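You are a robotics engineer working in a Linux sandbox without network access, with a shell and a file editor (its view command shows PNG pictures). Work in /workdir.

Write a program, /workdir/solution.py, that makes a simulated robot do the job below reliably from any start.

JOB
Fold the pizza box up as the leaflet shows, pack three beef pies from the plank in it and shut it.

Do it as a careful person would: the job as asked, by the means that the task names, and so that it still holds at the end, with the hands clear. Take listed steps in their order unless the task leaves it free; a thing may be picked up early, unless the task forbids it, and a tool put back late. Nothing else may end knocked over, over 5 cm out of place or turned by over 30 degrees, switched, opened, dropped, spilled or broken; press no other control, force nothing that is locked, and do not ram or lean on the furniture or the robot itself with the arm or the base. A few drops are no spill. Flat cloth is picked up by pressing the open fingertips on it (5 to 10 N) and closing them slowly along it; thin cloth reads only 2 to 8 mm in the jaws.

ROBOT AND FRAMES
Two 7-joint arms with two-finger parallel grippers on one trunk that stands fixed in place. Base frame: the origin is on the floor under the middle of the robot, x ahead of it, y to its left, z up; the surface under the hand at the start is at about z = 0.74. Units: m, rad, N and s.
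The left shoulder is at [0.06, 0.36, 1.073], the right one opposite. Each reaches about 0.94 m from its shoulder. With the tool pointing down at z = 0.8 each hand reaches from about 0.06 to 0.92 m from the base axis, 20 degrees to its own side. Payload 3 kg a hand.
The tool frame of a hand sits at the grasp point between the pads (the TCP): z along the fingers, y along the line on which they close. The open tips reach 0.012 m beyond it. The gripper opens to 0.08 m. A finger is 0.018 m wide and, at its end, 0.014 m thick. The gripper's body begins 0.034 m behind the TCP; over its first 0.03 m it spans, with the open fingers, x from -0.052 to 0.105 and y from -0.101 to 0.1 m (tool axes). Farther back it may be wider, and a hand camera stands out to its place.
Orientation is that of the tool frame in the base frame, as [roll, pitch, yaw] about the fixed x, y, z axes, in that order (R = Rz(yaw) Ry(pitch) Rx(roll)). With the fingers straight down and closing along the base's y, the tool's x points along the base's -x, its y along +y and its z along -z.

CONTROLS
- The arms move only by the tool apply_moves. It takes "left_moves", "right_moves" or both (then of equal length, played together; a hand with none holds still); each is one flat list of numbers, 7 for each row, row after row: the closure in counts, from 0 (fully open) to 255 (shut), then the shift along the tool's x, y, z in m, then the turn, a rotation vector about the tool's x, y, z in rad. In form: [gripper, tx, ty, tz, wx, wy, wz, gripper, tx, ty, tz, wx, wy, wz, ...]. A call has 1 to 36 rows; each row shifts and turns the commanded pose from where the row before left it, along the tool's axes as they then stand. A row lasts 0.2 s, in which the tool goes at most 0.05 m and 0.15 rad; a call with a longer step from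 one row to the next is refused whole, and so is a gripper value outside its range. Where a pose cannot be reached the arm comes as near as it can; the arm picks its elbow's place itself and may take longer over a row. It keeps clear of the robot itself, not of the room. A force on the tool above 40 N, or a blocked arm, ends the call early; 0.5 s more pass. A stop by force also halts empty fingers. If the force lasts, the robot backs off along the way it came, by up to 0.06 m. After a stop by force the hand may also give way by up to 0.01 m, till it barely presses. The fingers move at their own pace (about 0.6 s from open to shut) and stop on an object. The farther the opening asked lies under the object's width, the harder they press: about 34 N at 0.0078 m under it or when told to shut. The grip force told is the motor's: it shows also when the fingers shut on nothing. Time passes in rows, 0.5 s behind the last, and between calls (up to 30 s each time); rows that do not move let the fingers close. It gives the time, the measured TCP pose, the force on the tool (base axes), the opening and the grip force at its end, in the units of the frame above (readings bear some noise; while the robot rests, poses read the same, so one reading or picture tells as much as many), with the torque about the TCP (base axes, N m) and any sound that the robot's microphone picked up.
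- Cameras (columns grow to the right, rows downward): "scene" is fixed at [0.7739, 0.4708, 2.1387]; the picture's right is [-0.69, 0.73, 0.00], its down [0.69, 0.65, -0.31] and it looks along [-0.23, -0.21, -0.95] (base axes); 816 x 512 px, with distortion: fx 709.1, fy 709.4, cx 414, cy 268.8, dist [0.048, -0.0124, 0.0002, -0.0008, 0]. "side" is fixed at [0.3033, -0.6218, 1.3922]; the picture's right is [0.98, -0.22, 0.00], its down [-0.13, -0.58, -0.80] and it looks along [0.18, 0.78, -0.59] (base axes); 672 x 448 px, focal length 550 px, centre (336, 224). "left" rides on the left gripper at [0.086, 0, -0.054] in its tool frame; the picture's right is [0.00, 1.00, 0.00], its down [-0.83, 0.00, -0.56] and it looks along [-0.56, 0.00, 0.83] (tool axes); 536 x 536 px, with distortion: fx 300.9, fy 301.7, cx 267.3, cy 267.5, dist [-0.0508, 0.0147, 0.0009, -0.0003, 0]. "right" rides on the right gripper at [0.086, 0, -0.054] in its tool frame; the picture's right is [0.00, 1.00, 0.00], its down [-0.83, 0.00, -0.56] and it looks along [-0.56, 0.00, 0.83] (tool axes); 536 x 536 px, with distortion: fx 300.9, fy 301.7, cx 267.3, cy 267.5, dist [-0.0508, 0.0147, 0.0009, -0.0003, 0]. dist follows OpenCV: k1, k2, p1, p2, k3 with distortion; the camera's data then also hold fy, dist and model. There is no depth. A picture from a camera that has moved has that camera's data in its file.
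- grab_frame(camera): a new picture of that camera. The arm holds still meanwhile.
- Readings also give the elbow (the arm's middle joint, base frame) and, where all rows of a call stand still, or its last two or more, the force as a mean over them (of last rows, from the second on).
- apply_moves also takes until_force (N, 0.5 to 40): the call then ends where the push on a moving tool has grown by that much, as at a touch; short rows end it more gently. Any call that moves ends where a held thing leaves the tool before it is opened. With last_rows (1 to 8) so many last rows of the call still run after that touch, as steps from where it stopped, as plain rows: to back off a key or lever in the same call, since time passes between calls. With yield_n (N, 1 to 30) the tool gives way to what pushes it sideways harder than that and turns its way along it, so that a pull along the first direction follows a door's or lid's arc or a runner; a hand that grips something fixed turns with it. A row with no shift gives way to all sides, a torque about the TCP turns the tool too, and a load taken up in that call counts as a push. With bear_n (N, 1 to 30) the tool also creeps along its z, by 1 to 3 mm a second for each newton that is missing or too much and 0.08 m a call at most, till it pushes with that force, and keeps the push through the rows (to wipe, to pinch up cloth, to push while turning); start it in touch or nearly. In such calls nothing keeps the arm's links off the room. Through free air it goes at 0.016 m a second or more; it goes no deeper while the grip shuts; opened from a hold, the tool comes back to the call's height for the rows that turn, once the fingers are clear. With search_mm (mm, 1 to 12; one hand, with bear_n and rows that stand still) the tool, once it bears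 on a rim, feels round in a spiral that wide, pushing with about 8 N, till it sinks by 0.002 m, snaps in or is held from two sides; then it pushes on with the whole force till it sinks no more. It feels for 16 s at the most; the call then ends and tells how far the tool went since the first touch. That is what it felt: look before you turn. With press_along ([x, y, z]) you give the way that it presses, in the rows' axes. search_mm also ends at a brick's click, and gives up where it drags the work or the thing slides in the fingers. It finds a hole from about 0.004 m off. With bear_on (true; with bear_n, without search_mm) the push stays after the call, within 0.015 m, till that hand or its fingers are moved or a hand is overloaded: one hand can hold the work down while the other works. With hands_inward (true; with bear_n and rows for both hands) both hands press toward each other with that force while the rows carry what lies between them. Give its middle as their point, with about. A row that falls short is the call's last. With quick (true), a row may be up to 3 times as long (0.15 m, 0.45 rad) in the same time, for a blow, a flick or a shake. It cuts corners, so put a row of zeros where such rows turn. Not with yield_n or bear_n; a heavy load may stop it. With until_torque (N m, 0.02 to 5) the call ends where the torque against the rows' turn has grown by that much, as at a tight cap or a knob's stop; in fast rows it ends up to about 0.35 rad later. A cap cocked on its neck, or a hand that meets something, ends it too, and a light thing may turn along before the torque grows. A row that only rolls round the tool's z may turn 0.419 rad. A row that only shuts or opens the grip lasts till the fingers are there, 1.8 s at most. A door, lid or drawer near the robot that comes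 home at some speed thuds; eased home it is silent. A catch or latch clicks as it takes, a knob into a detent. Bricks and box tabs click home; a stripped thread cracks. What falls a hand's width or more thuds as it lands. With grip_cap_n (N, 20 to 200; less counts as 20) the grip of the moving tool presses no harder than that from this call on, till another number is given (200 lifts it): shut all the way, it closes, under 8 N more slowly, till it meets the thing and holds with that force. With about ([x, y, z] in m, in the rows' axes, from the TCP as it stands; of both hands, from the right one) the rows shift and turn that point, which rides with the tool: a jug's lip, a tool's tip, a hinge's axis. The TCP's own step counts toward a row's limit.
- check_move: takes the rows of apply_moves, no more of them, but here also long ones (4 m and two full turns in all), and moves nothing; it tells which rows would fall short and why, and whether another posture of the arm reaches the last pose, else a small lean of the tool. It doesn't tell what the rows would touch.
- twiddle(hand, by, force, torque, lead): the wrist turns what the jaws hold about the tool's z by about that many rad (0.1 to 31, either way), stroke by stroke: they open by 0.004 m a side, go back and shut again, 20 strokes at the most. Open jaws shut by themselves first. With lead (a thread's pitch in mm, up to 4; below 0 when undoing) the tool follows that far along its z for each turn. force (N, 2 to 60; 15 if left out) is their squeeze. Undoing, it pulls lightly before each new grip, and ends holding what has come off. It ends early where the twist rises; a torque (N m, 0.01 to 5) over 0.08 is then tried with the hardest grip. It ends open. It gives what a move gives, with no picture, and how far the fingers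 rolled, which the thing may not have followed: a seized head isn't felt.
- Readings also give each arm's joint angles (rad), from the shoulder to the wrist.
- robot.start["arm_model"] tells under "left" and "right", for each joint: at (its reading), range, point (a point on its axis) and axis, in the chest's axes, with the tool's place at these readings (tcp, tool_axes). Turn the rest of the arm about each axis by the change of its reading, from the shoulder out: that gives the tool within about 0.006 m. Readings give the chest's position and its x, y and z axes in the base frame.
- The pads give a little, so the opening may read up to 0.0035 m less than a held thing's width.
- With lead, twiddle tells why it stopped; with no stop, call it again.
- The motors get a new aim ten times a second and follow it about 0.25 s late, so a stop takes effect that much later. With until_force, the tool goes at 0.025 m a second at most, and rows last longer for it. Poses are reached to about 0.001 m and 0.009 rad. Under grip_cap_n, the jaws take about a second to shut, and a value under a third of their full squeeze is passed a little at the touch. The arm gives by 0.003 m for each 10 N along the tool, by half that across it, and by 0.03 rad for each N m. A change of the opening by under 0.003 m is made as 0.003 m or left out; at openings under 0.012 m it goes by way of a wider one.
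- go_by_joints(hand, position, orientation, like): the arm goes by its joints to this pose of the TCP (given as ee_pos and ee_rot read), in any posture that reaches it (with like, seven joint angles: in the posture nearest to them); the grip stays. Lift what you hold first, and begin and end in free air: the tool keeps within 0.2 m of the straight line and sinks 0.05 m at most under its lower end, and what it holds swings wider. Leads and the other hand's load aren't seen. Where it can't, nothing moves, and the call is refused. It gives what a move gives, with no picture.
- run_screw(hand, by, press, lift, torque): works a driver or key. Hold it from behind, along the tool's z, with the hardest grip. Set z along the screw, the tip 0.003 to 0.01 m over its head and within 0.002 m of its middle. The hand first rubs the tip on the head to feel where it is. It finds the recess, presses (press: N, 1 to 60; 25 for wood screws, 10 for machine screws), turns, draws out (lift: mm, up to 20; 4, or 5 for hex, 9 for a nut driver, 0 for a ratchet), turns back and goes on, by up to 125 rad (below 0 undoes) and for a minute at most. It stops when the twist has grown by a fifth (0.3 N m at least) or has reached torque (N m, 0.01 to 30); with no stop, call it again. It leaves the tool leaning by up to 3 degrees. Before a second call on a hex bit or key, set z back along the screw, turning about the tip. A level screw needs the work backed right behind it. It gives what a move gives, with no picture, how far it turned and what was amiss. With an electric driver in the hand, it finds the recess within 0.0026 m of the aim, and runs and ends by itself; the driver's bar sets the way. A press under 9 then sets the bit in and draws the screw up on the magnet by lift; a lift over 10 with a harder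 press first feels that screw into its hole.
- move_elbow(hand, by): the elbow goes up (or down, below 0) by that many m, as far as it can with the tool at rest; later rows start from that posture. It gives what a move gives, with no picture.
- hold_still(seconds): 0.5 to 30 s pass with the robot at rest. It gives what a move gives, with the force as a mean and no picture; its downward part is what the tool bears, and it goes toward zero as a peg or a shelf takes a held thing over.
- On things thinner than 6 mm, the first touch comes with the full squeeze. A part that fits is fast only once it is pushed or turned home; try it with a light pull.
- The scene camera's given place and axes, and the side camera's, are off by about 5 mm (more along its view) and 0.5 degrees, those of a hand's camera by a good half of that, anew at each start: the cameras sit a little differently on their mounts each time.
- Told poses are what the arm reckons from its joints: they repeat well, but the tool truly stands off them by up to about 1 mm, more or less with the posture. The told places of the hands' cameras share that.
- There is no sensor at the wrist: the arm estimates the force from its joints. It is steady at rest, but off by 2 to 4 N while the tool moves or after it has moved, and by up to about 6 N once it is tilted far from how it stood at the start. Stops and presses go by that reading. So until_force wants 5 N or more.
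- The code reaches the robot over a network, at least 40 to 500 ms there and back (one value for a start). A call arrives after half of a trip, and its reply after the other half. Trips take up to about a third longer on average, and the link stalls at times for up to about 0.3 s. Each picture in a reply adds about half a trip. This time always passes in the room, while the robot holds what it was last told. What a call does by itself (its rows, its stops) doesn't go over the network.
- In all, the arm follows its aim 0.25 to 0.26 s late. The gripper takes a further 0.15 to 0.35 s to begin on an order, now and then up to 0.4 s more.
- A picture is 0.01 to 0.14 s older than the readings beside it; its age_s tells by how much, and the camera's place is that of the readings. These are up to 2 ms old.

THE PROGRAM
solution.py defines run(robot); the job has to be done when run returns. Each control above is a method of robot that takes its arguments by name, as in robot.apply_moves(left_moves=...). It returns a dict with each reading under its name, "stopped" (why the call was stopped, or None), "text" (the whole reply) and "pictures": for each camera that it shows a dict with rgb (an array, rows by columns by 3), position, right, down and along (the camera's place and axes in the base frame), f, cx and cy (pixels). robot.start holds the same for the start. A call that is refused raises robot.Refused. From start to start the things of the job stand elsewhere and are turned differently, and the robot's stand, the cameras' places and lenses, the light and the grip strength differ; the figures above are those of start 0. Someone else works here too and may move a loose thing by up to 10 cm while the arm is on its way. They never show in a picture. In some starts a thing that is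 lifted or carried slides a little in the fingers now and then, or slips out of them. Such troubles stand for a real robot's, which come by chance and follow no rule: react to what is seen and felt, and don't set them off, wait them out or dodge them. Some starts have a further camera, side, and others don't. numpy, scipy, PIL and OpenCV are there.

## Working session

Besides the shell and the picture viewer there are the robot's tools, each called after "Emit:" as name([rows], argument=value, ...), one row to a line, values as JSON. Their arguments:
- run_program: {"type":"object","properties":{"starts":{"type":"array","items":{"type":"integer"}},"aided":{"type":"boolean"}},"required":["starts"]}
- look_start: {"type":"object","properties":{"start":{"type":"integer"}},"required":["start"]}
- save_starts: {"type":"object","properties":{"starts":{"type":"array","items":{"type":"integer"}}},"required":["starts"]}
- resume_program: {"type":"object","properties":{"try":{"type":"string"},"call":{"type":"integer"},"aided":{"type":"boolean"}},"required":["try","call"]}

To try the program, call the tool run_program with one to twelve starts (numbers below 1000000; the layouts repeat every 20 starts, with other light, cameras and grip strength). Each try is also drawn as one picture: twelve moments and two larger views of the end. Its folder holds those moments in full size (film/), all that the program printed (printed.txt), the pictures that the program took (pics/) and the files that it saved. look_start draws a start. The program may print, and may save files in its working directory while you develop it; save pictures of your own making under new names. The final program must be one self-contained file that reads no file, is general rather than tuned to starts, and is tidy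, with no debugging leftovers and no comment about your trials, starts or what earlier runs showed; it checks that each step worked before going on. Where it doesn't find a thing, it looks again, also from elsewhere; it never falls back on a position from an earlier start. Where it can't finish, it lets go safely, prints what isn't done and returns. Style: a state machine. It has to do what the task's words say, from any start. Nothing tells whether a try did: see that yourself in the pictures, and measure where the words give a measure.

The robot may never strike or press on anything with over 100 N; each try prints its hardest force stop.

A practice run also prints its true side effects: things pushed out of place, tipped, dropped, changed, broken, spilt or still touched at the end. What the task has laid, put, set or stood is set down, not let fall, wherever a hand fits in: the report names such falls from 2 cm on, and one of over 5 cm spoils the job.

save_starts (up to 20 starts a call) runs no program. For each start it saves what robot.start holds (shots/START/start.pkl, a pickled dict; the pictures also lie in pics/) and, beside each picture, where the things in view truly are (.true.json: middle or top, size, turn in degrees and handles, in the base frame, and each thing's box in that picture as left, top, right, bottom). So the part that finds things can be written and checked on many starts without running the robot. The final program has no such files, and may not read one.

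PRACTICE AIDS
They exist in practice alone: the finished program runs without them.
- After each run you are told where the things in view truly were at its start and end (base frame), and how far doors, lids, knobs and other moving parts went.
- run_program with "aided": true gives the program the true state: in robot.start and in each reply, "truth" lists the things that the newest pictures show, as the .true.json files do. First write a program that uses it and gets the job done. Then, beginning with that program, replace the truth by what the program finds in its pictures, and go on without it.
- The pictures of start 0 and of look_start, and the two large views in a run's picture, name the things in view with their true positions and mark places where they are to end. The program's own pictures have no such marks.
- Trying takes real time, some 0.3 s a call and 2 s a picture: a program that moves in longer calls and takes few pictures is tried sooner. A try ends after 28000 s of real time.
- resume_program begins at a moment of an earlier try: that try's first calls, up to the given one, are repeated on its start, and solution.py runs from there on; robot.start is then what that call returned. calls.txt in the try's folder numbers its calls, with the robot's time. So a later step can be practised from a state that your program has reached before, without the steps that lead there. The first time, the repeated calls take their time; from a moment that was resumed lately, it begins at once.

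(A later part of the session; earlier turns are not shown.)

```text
truly, at the start (base frame, m): pizza box middle [0.67, 0.062, 0.741], turned 142.0 degrees; beef pie middle [0.676, 0.449, 0.766], turned -50.0 degrees; pizza box inside top [0.669, 0.061, 0.743], turned 142.0 degrees; beef pie middle [0.578, 0.461, 0.766], turned -10.0 degrees; beef pie middle [0.774, 0.46, 0.766], turned -90.0 degrees; pizza box back wall middle [0.597, -0.033, 0.741], turned to -0.0 degrees (shut 90.0, open 0.0); pizza box right back ear middle [0.506, 0.038, 0.741], turned to 0.0 degrees (shut 90.0, open 0.0); pizza box right side middle [0.579, 0.133, 0.741], turned to 0.0 degrees (shut 90.0, open 0.0); pizza box left back ear middle [0.688, -0.103, 0.741], turned to 0.0 degrees (shut 90.0, open 0.0); pizza box lid middle [0.526, -0.124, 0.741], turned to 0.0 degrees (shut 90.0, open 0.0); pizza box left side middle [0.762, -0.008, 0.741], turned to 0.0 degrees (shut 90.0, open 0.0); pizza box right lid wing middle [0.44, -0.062, 0.741], turned to 0.0 degrees (shut 90.0, open 0.0); pizza box front wall middle [0.744, 0.158, 0.741], turned to -0.0 degrees (shut 90.0, open 0.0); pizza box right front ear middle [0.654, 0.23, 0.741], turned to -0.0 degrees (shut 90.0, open 0.0); pizza box left lid wing middle [0.608, -0.192, 0.741], turned to 0.0 degrees (shut 90.0, open 0.0); pizza box wall top middle [0.761, 0.18, 0.741], turned to -0.0 degrees (shut 90.0, open 0.0)
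truly, at the end (base frame, m): pizza box middle [0.565, 0.029, 0.741], turned 180.0 degrees; beef pie middle [0.567, 0.004, 0.757], turned -140.0 degrees; pizza box inside top [0.565, 0.027, 0.743], turned 180.0 degrees; beef pie middle [0.526, 0.064, 0.757], turned -101.0 degrees; pizza box wall top middle [0.565, 0.123, 0.79], turned to 79.2 degrees (shut 90.0, open 0.0); pizza box lid middle [0.565, 0.024, 0.79], turned to 89.7 degrees (shut 90.0, open 0.0); pizza box lid flap middle [0.565, 0.113, 0.77], turned to 99.4 degrees (shut 90.0, open 0.0); pizza box inner wall middle [0.565, 0.119, 0.767], turned to 99.8 degrees (shut 90.0, open 0.0); pizza box front wall middle [0.565, 0.126, 0.766], turned to 89.5 degrees (shut 90.0, open 0.0); pizza box left front ear middle [0.628, 0.122, 0.766], turned to 89.6 degrees (shut 90.0, open 0.0); pizza box right front ear middle [0.502, 0.123, 0.766], turned to 89.6 degrees (shut 90.0, open 0.0); pizza box left lid wing middle [0.652, 0.027, 0.771], turned to 87.6 degrees (shut 90.0, open 0.0); pizza box right lid wing middle [0.477, 0.028, 0.771], turned to 87.6 degrees (shut 90.0, open 0.0); pizza box left side middle [0.657, 0.029, 0.766], turned to 89.1 degrees (shut 90.0, open 0.0); pizza box back wall middle [0.564, -0.067, 0.766], turned to 90.3 degrees (shut 90.0, open 0.0); pizza box right side middle [0.473, 0.029, 0.766], turned to 89.1 degrees (shut 90.0, open 0.0)
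truly, parts that move: pizza box back wall turns from 90 (shut) to 0 (open) degrees: -0 at the start, -0.6 to 90.5 on the way, 90.3 at the end; pizza box right back ear turns from 90 (shut) to 0 (open) degrees: 0 at the start, -1.5 to 156.2 on the way, 89.8 at the end; pizza box right side turns from 90 (shut) to 0 (open) degrees: 0 at the start, -0.1 to 135.3 on the way, 89.1 at the end; pizza box left back ear turns from 90 (shut) to 0 (open) degrees: 0 at the start, -4.9 to 157.2 on the way, 89.9 at the end; pizza box lid turns from 90 (shut) to 0 (open) degrees: 0 at the start, -2 to 89.7 on the way, 89.7 at the end; pizza box left side turns from 90 (shut) to 0 (open) degrees: 0 at the start, 0 to 137.8 on the way, 89.1 at the end; pizza box right lid wing turns from 90 (shut) to 0 (open) degrees: 0 at the start, 0 to 102.3 on the way, 87.6 at the end; pizza box front wall turns from 90 (shut) to 0 (open) degrees: -0 at the start, -0 to 90.6 on the way, 89.5 at the end
The box is folded, packed and shut.
```

```bash
cd /workdir && cmp solution.py dev/final_v7.py && echo same && ls runs | tail -15 && ls runs/162_start300 runs/162_start302 && tail -20 runs/162_start302/printed.txt && ls runs/162_start300/pics | tail -20
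```

```text
same
159_start289
160_start289
161_start289
162_start300
162_start301
162_start302
162_start303
162_start304
162_start305
162_start306
162_start307
162_start308
162_start309
162_start313
162_start351
runs/162_start300:
calls.txt
film
film.png
pics
printed.txt
solution.py

runs/162_start302:
calls.txt
film
film.png
pics
printed.txt
solution.py
While folding the side walls: out of reach
While folding the side walls: out of reach
While folding the side walls: out of reach
While folding the side walls: out of reach
Not finished: folding the side walls did not succeed, and the steps after it are not done.
385_left.json
385_left.png
386_right.json
386_right.png
388_left.json
388_left.png
389_right.json
389_right.png
392_left.json
392_left.png
393_right.json
393_right.png
399_left.json
399_left.png
400_right.json
400_right.png
402_left.json
402_left.png
403_right.json
403_right.png
```

View /workdir/runs/162_start300/film.png

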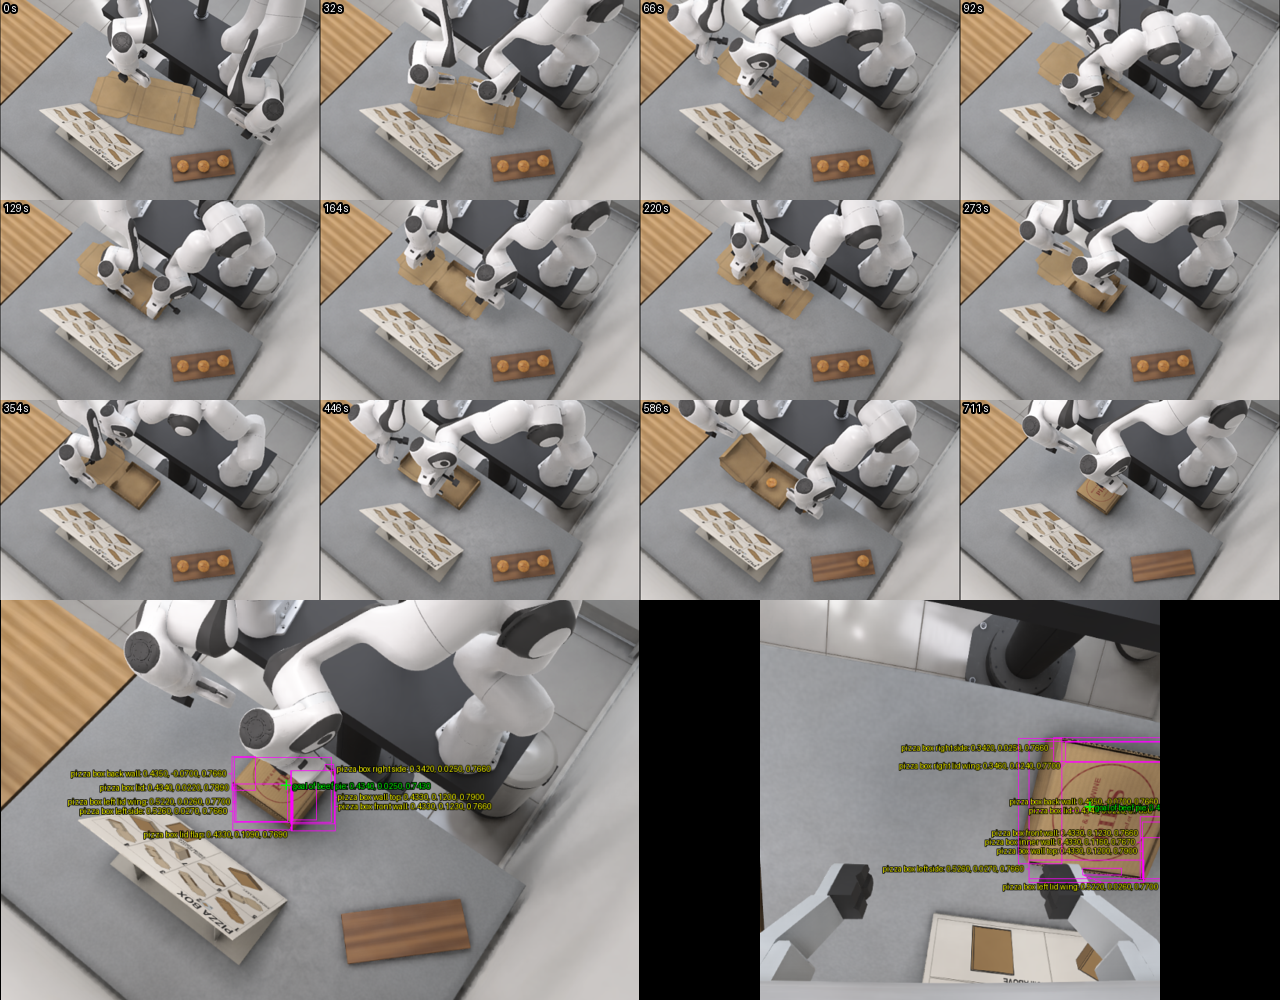

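View /workdir/runs/162_start302/film.png

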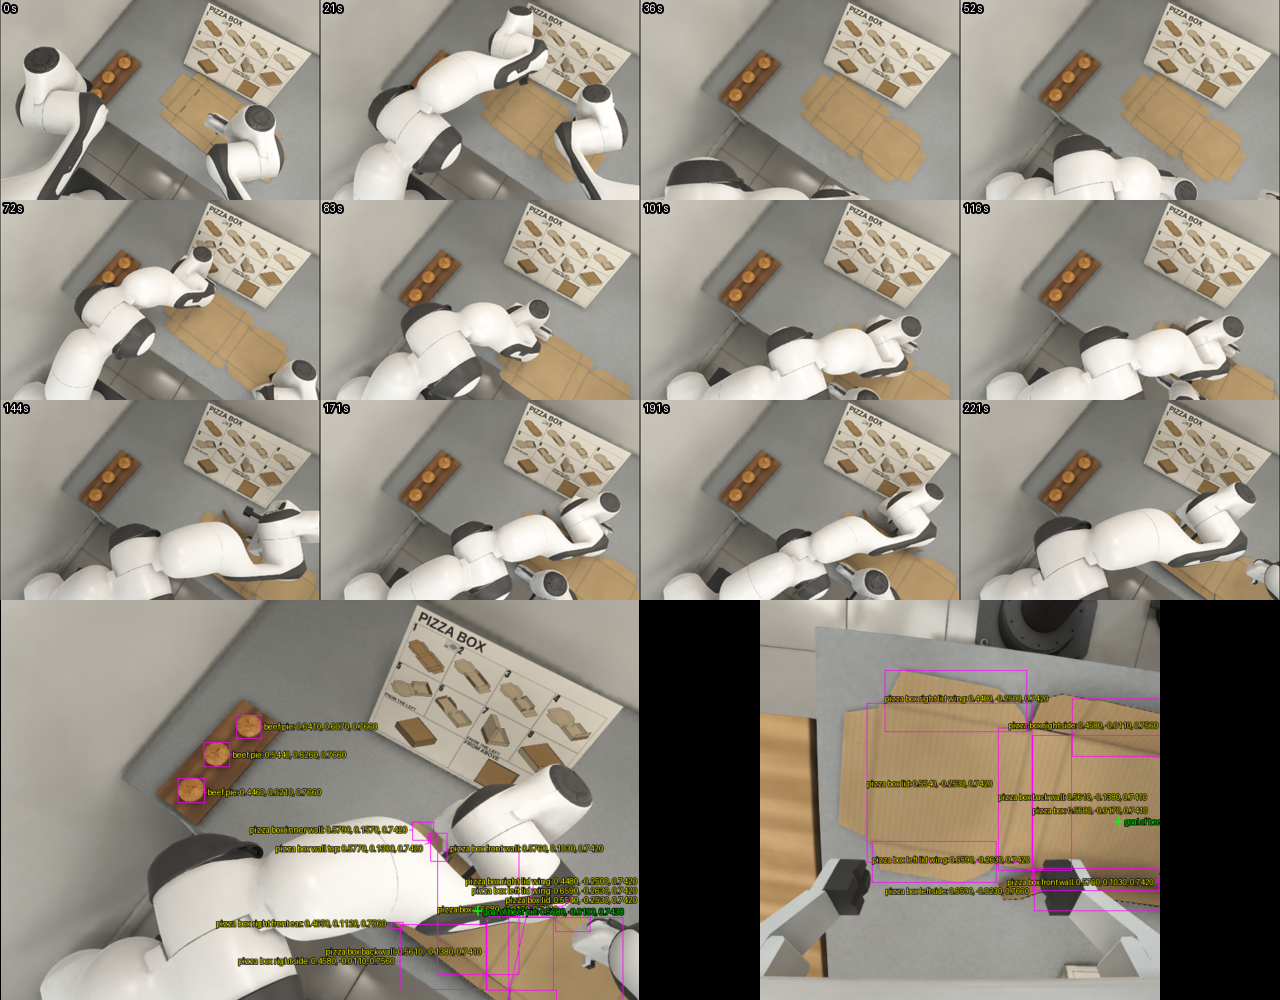

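```bash
cd /workdir && for s in 300 303 351; do echo == $s; cat runs/162_start$s/printed.txt; ls runs/162_start$s/pics | tr '\n' ' '; echo; done; grep -n "def pack\|def .*pie" solution.py
```

```text
== 300
While folding the front ears: stopped in row 12 (right hand): the force on the tool passed its limit at 40 N (the readings are from after the stop); the commanded pose is now the measured one
The box is folded, packed and shut.
000_left.json 000_left.png 000_right.json 000_right.png 000_scene.json 000_scene.png 000_side.json 000_side.png 002_left.json 002_left.png 003_right.json 003_right.png 006_left.json 006_left.png 007_right.json 007_right.png 009_left.json 009_left.png 010_right.json 010_right.png 013_left.json 013_left.png 014_right.json 014_right.png 017_left.json 017_left.png 018_right.json 018_right.png 020_left.json 020_left.png 021_right.json 021_right.png 025_left.json 025_left.png 026_right.json 026_right.png 029_left.json 029_left.png 030_right.json 030_right.png 047_left.json 047_left.png 048_right.json 048_right.png 050_left.json 050_left.png 051_right.json 051_right.png 072_left.json 072_left.png 073_right.json 073_right.png 075_left.json 075_left.png 076_right.json 076_right.png 097_left.json 097_left.png 098_right.json 098_right.png 100_left.json 100_left.png 101_right.json 101_right.png 120_left.json 120_left.png 121_right.json 121_right.png 123_left.json 123_left.png 124_right.json 124_right.png 140_left.json 140_left.png 142_right.json 142_right.png 144_left.json 144_left.png 145_right.json 145_right.png 162_left.json 162_left.png 163_right.json 163_right.png 166_left.json 166_left.png 167_right.json 167_right.png 192_left.json 192_left.png 193_right.json 193_right.png 195_left.json 195_left.png 196_right.json 196_right.png 205_left.json 205_left.png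 206_right.json 206_right.png 208_left.json 208_left.png 209_right.json 209_right.png 225_left.json 225_left.png 226_right.json 226_right.png 228_left.json 228_left.png 229_right.json 229_right.png 248_left.json 248_left.png 249_right.json 249_right.png 251_left.json 251_left.png 252_right.json 252_right.png 270_left.json 270_left.png 271_right.json 271_right.png 273_left.json 273_left.png 274_right.json 274_right.png 292_left.json 292_left.png 293_right.json 293_right.png 295_left.json 295_left.png 296_right.json 296_right.png 300_left.json 300_left.png 303_left.json 303_left.png 305_left.json 305_left.png 319_left.json 319_left.png 320_right.json 320_right.png 322_left.json 322_left.png 323_right.json 323_right.png 327_left.json 327_left.png 329_left.json 329_left.png 343_left.json 343_left.png 344_right.json 344_right.png 346_left.json 346_left.png 347_right.json 347_right.png 351_left.json 351_left.png 353_left.json 353_left.png 367_left.json 367_left.png 368_right.json 368_right.png 370_left.json 370_left.png 371_right.json 371_right.png 382_left.json 382_left.png 383_right.json 383_right.png 385_left.json 385_left.png 386_right.json 386_right.png 388_left.json 388_left.png 389_right.json 389_right.png 392_left.json 392_left.png 393_right.json 393_right.png 399_left.json 399_left.png 400_right.json 400_right.png 402_left.json 402_left.png 403_right.json 403_right.png 
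== 303
The box is folded, packed and shut.
000_left.json 000_left.png 000_right.json 000_right.png 000_scene.json 000_scene.png 000_side.json 000_side.png 002_left.json 002_left.png 003_right.json 003_right.png 006_left.json 006_left.png 007_right.json 007_right.png 009_left.json 009_left.png 010_right.json 010_right.png 013_left.json 013_left.png 014_right.json 014_right.png 017_left.json 017_left.png 018_right.json 018_right.png 020_left.json 020_left.png 021_right.json 021_right.png 025_left.json 025_left.png 026_right.json 026_right.png 029_left.json 029_left.png 030_right.json 030_right.png 045_left.json 045_left.png 046_right.json 046_right.png 048_left.json 048_left.png 049_right.json 049_right.png 069_left.json 069_left.png 070_right.json 070_right.png 072_left.json 072_left.png 073_right.json 073_right.png 096_left.json 096_left.png 097_right.json 097_right.png 100_left.json 100_left.png 101_right.json 101_right.png 121_left.json 121_left.png 122_right.json 122_right.png 124_left.json 124_left.png 125_right.json 125_right.png 144_left.json 144_left.png 145_right.json 145_right.png 147_left.json 147_left.png 148_right.json 148_right.png 172_left.json 172_left.png 173_right.json 173_right.png 175_left.json 175_left.png 176_right.json 176_right.png 185_left.json 185_left.png 186_right.json 186_right.png 188_left.json 188_left.png 189_right.json 189_right.png 205_left.json 205_left.png 206_right.json 206_right.png 208_left.json 208_left.png 209_right.json 209_right.png 228_left.json 228_left.png 229_right.json 229_right.png 231_left.json 231_left.png 232_right.json 232_right.png 251_left.json 251_left.png 252_right.json 252_right.png 254_left.json 254_left.png 255_right.json 255_right.png 271_left.json 271_left.png 272_right.json 272_right.png 274_left.json 274_left.png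 275_right.json 275_right.png 280_left.json 280_left.png 282_left.json 282_left.png 295_left.json 295_left.png 296_right.json 296_right.png 299_left.json 299_left.png 300_right.json 300_right.png 303_left.json 303_left.png 305_left.json 305_left.png 317_left.json 317_left.png 318_right.json 318_right.png 321_left.json 321_left.png 322_right.json 322_right.png 325_left.json 325_left.png 327_left.json 327_left.png 341_left.json 341_left.png 342_right.json 342_right.png 344_left.json 344_left.png 345_right.json 345_right.png 357_left.json 357_left.png 358_right.json 358_right.png 360_left.json 360_left.png 361_right.json 361_right.png 363_left.json 363_left.png 364_right.json 364_right.png 366_left.json 366_left.png 367_right.json 367_right.png 374_left.json 374_left.png 375_right.json 375_right.png 377_left.json 377_left.png 378_right.json 378_right.png 
== 351
The box is folded, packed and shut.
000_left.json 000_left.png 000_right.json 000_right.png 000_scene.json 000_scene.png 000_side.json 000_side.png 002_left.json 002_left.png 003_right.json 003_right.png 006_left.json 006_left.png 007_right.json 007_right.png 009_left.json 009_left.png 010_right.json 010_right.png 013_left.json 013_left.png 014_right.json 014_right.png 017_left.json 017_left.png 018_right.json 018_right.png 020_left.json 020_left.png 021_right.json 021_right.png 050_left.json 050_left.png 051_right.json 051_right.png 053_left.json 053_left.png 054_right.json 054_right.png 073_left.json 073_left.png 074_right.json 074_right.png 076_left.json 076_left.png 077_right.json 077_right.png 097_left.json 097_left.png 098_right.json 098_right.png 100_left.json 100_left.png 101_right.json 101_right.png 121_left.json 121_left.png 122_right.json 122_right.png 125_left.json 125_left.png 126_right.json 126_right.png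 145_left.json 145_left.png 146_right.json 146_right.png 148_left.json 148_left.png 149_right.json 149_right.png 167_left.json 167_left.png 168_right.json 168_right.png 170_left.json 170_left.png 171_right.json 171_right.png 199_left.json 199_left.png 200_right.json 200_right.png 202_left.json 202_left.png 203_right.json 203_right.png 212_left.json 212_left.png 213_right.json 213_right.png 215_left.json 215_left.png 216_right.json 216_right.png 232_left.json 232_left.png 233_right.json 233_right.png 235_left.json 235_left.png 236_right.json 236_right.png 254_left.json 254_left.png 255_right.json 255_right.png 257_left.json 257_left.png 258_right.json 258_right.png 275_left.json 275_left.png 276_right.json 276_right.png 278_left.json 278_left.png 279_right.json 279_right.png 296_left.json 296_left.png 297_right.json 297_right.png 299_left.json 299_left.png 300_right.json 300_right.png 303_left.json 303_left.png 305_left.json 305_left.png 319_left.json 319_left.png 320_right.json 320_right.png 323_left.json 323_left.png 324_right.json 324_right.png 328_left.json 328_left.png 330_left.json 330_left.png 344_left.json 344_left.png 345_right.json 345_right.png 347_left.json 347_left.png 348_right.json 348_right.png 351_left.json 351_left.png 353_left.json 353_left.png 367_left.json 367_left.png 368_right.json 368_right.png 371_left.json 371_left.png 372_right.json 372_right.png 384_left.json 384_left.png 385_right.json 385_right.png 387_left.json 387_left.png 388_right.json 388_right.png 390_left.json 390_left.png 391_right.json 391_right.png 394_left.json 394_left.png 395_right.json 395_right.png 401_left.json 401_left.png 402_right.json 402_right.png 404_left.json 404_left.png 405_right.json 405_right.png 
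526:    def pies(views, known):
1345:    def packed(self):
1348:    def loose_pies(self):
1351:    def find_pies(self):
1355:    def yaw_for(self, pie):
1367:    def hover_over_pie(self):
1392:    def holds_pie(self):
1400:    def carry(self, pie, slot):
1416:    def pack(self):
```

```bash
cd /workdir && python3 -c "
from PIL import Image, ImageDraw
sel={300:['367_left','368_right','370_left','371_right'],303:['341_left','342_right','344_left','345_right'],351:['367_left','368_right','371_left','372_right']}
W=Image.new('RGB',(1600,1200))
for r,(s,ns) in enumerate(sel.items()):
    for c,n in enumerate(ns):
        im=Image.open(f'runs/162_start{s}/pics/{n}.png').convert('RGB').resize((400,400))
        ImageDraw.Draw(im).text((5,5),f'{s} {n}',fill=(255,0,0))
        W.paste(im,(c*400,r*400))
W.save('dev/check_pies_162.png')
"; python3 -m py_compile solution.py && echo ok; grep -n "open(\|truth\|pickle" solution.py | head
```

```text
ok
```

View /workdir/dev/check_pies_162.png

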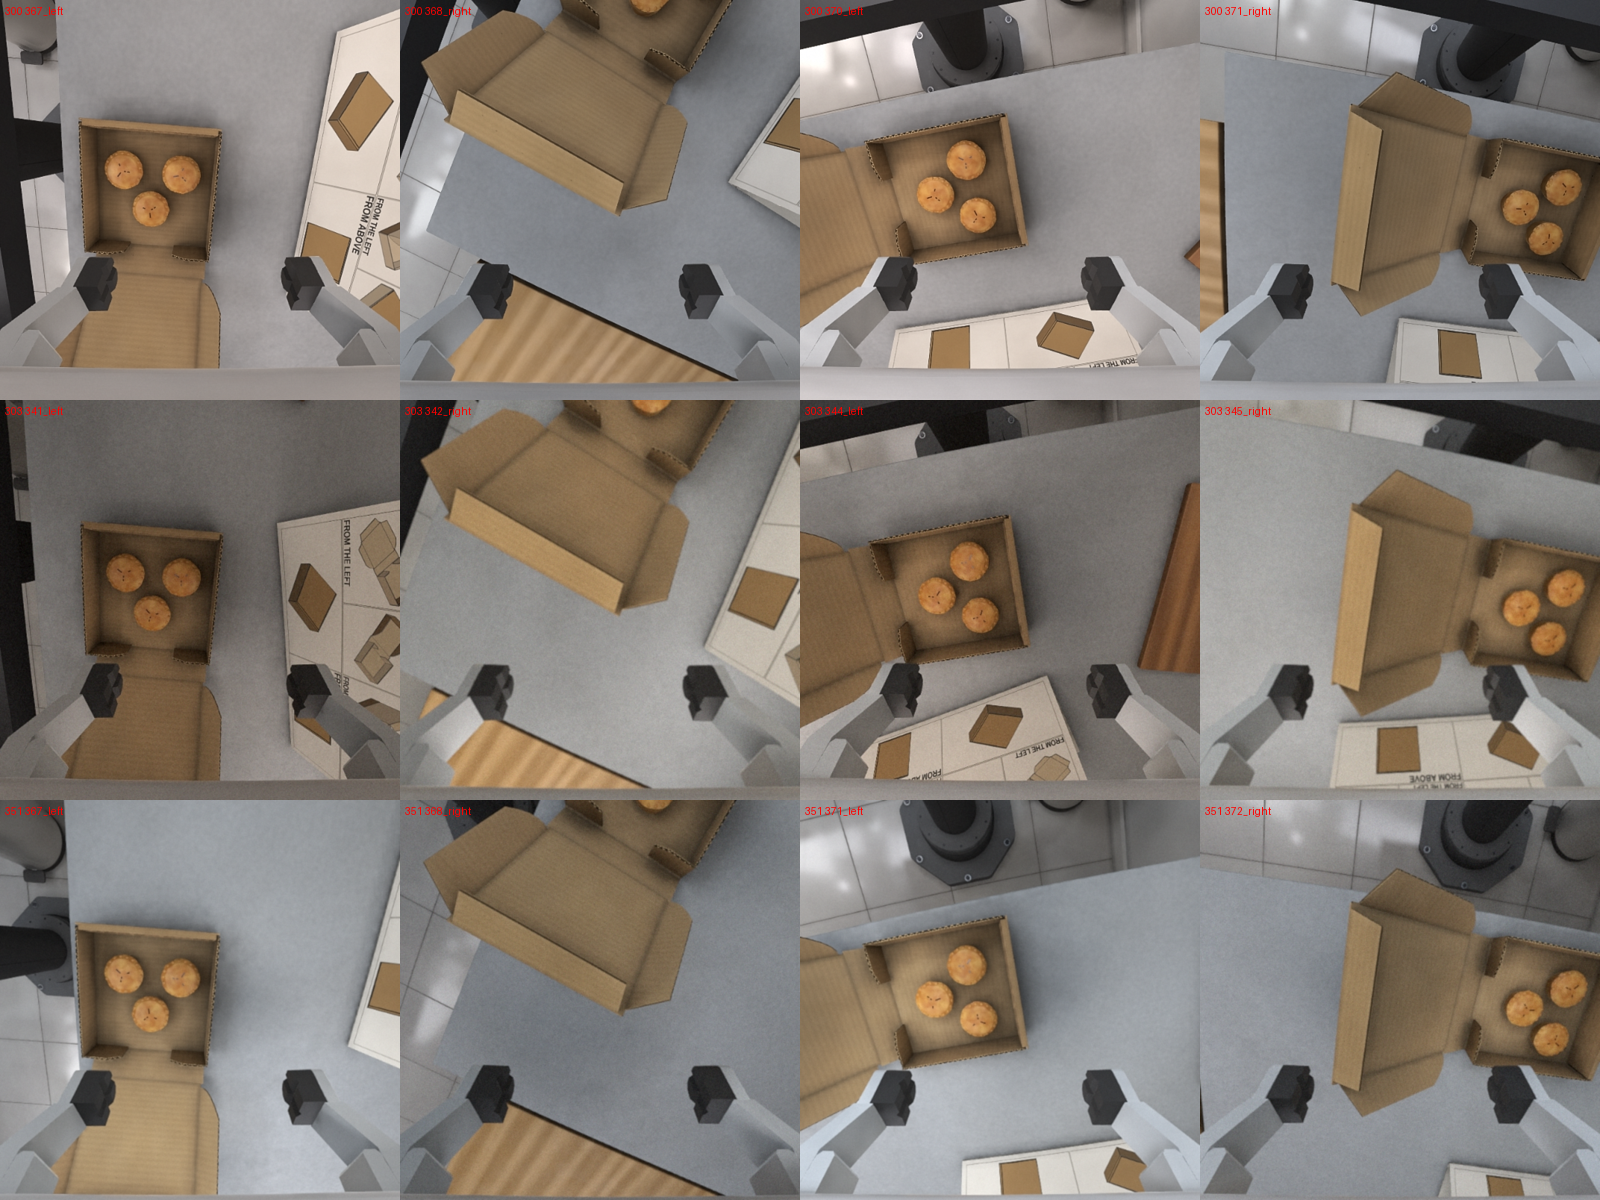

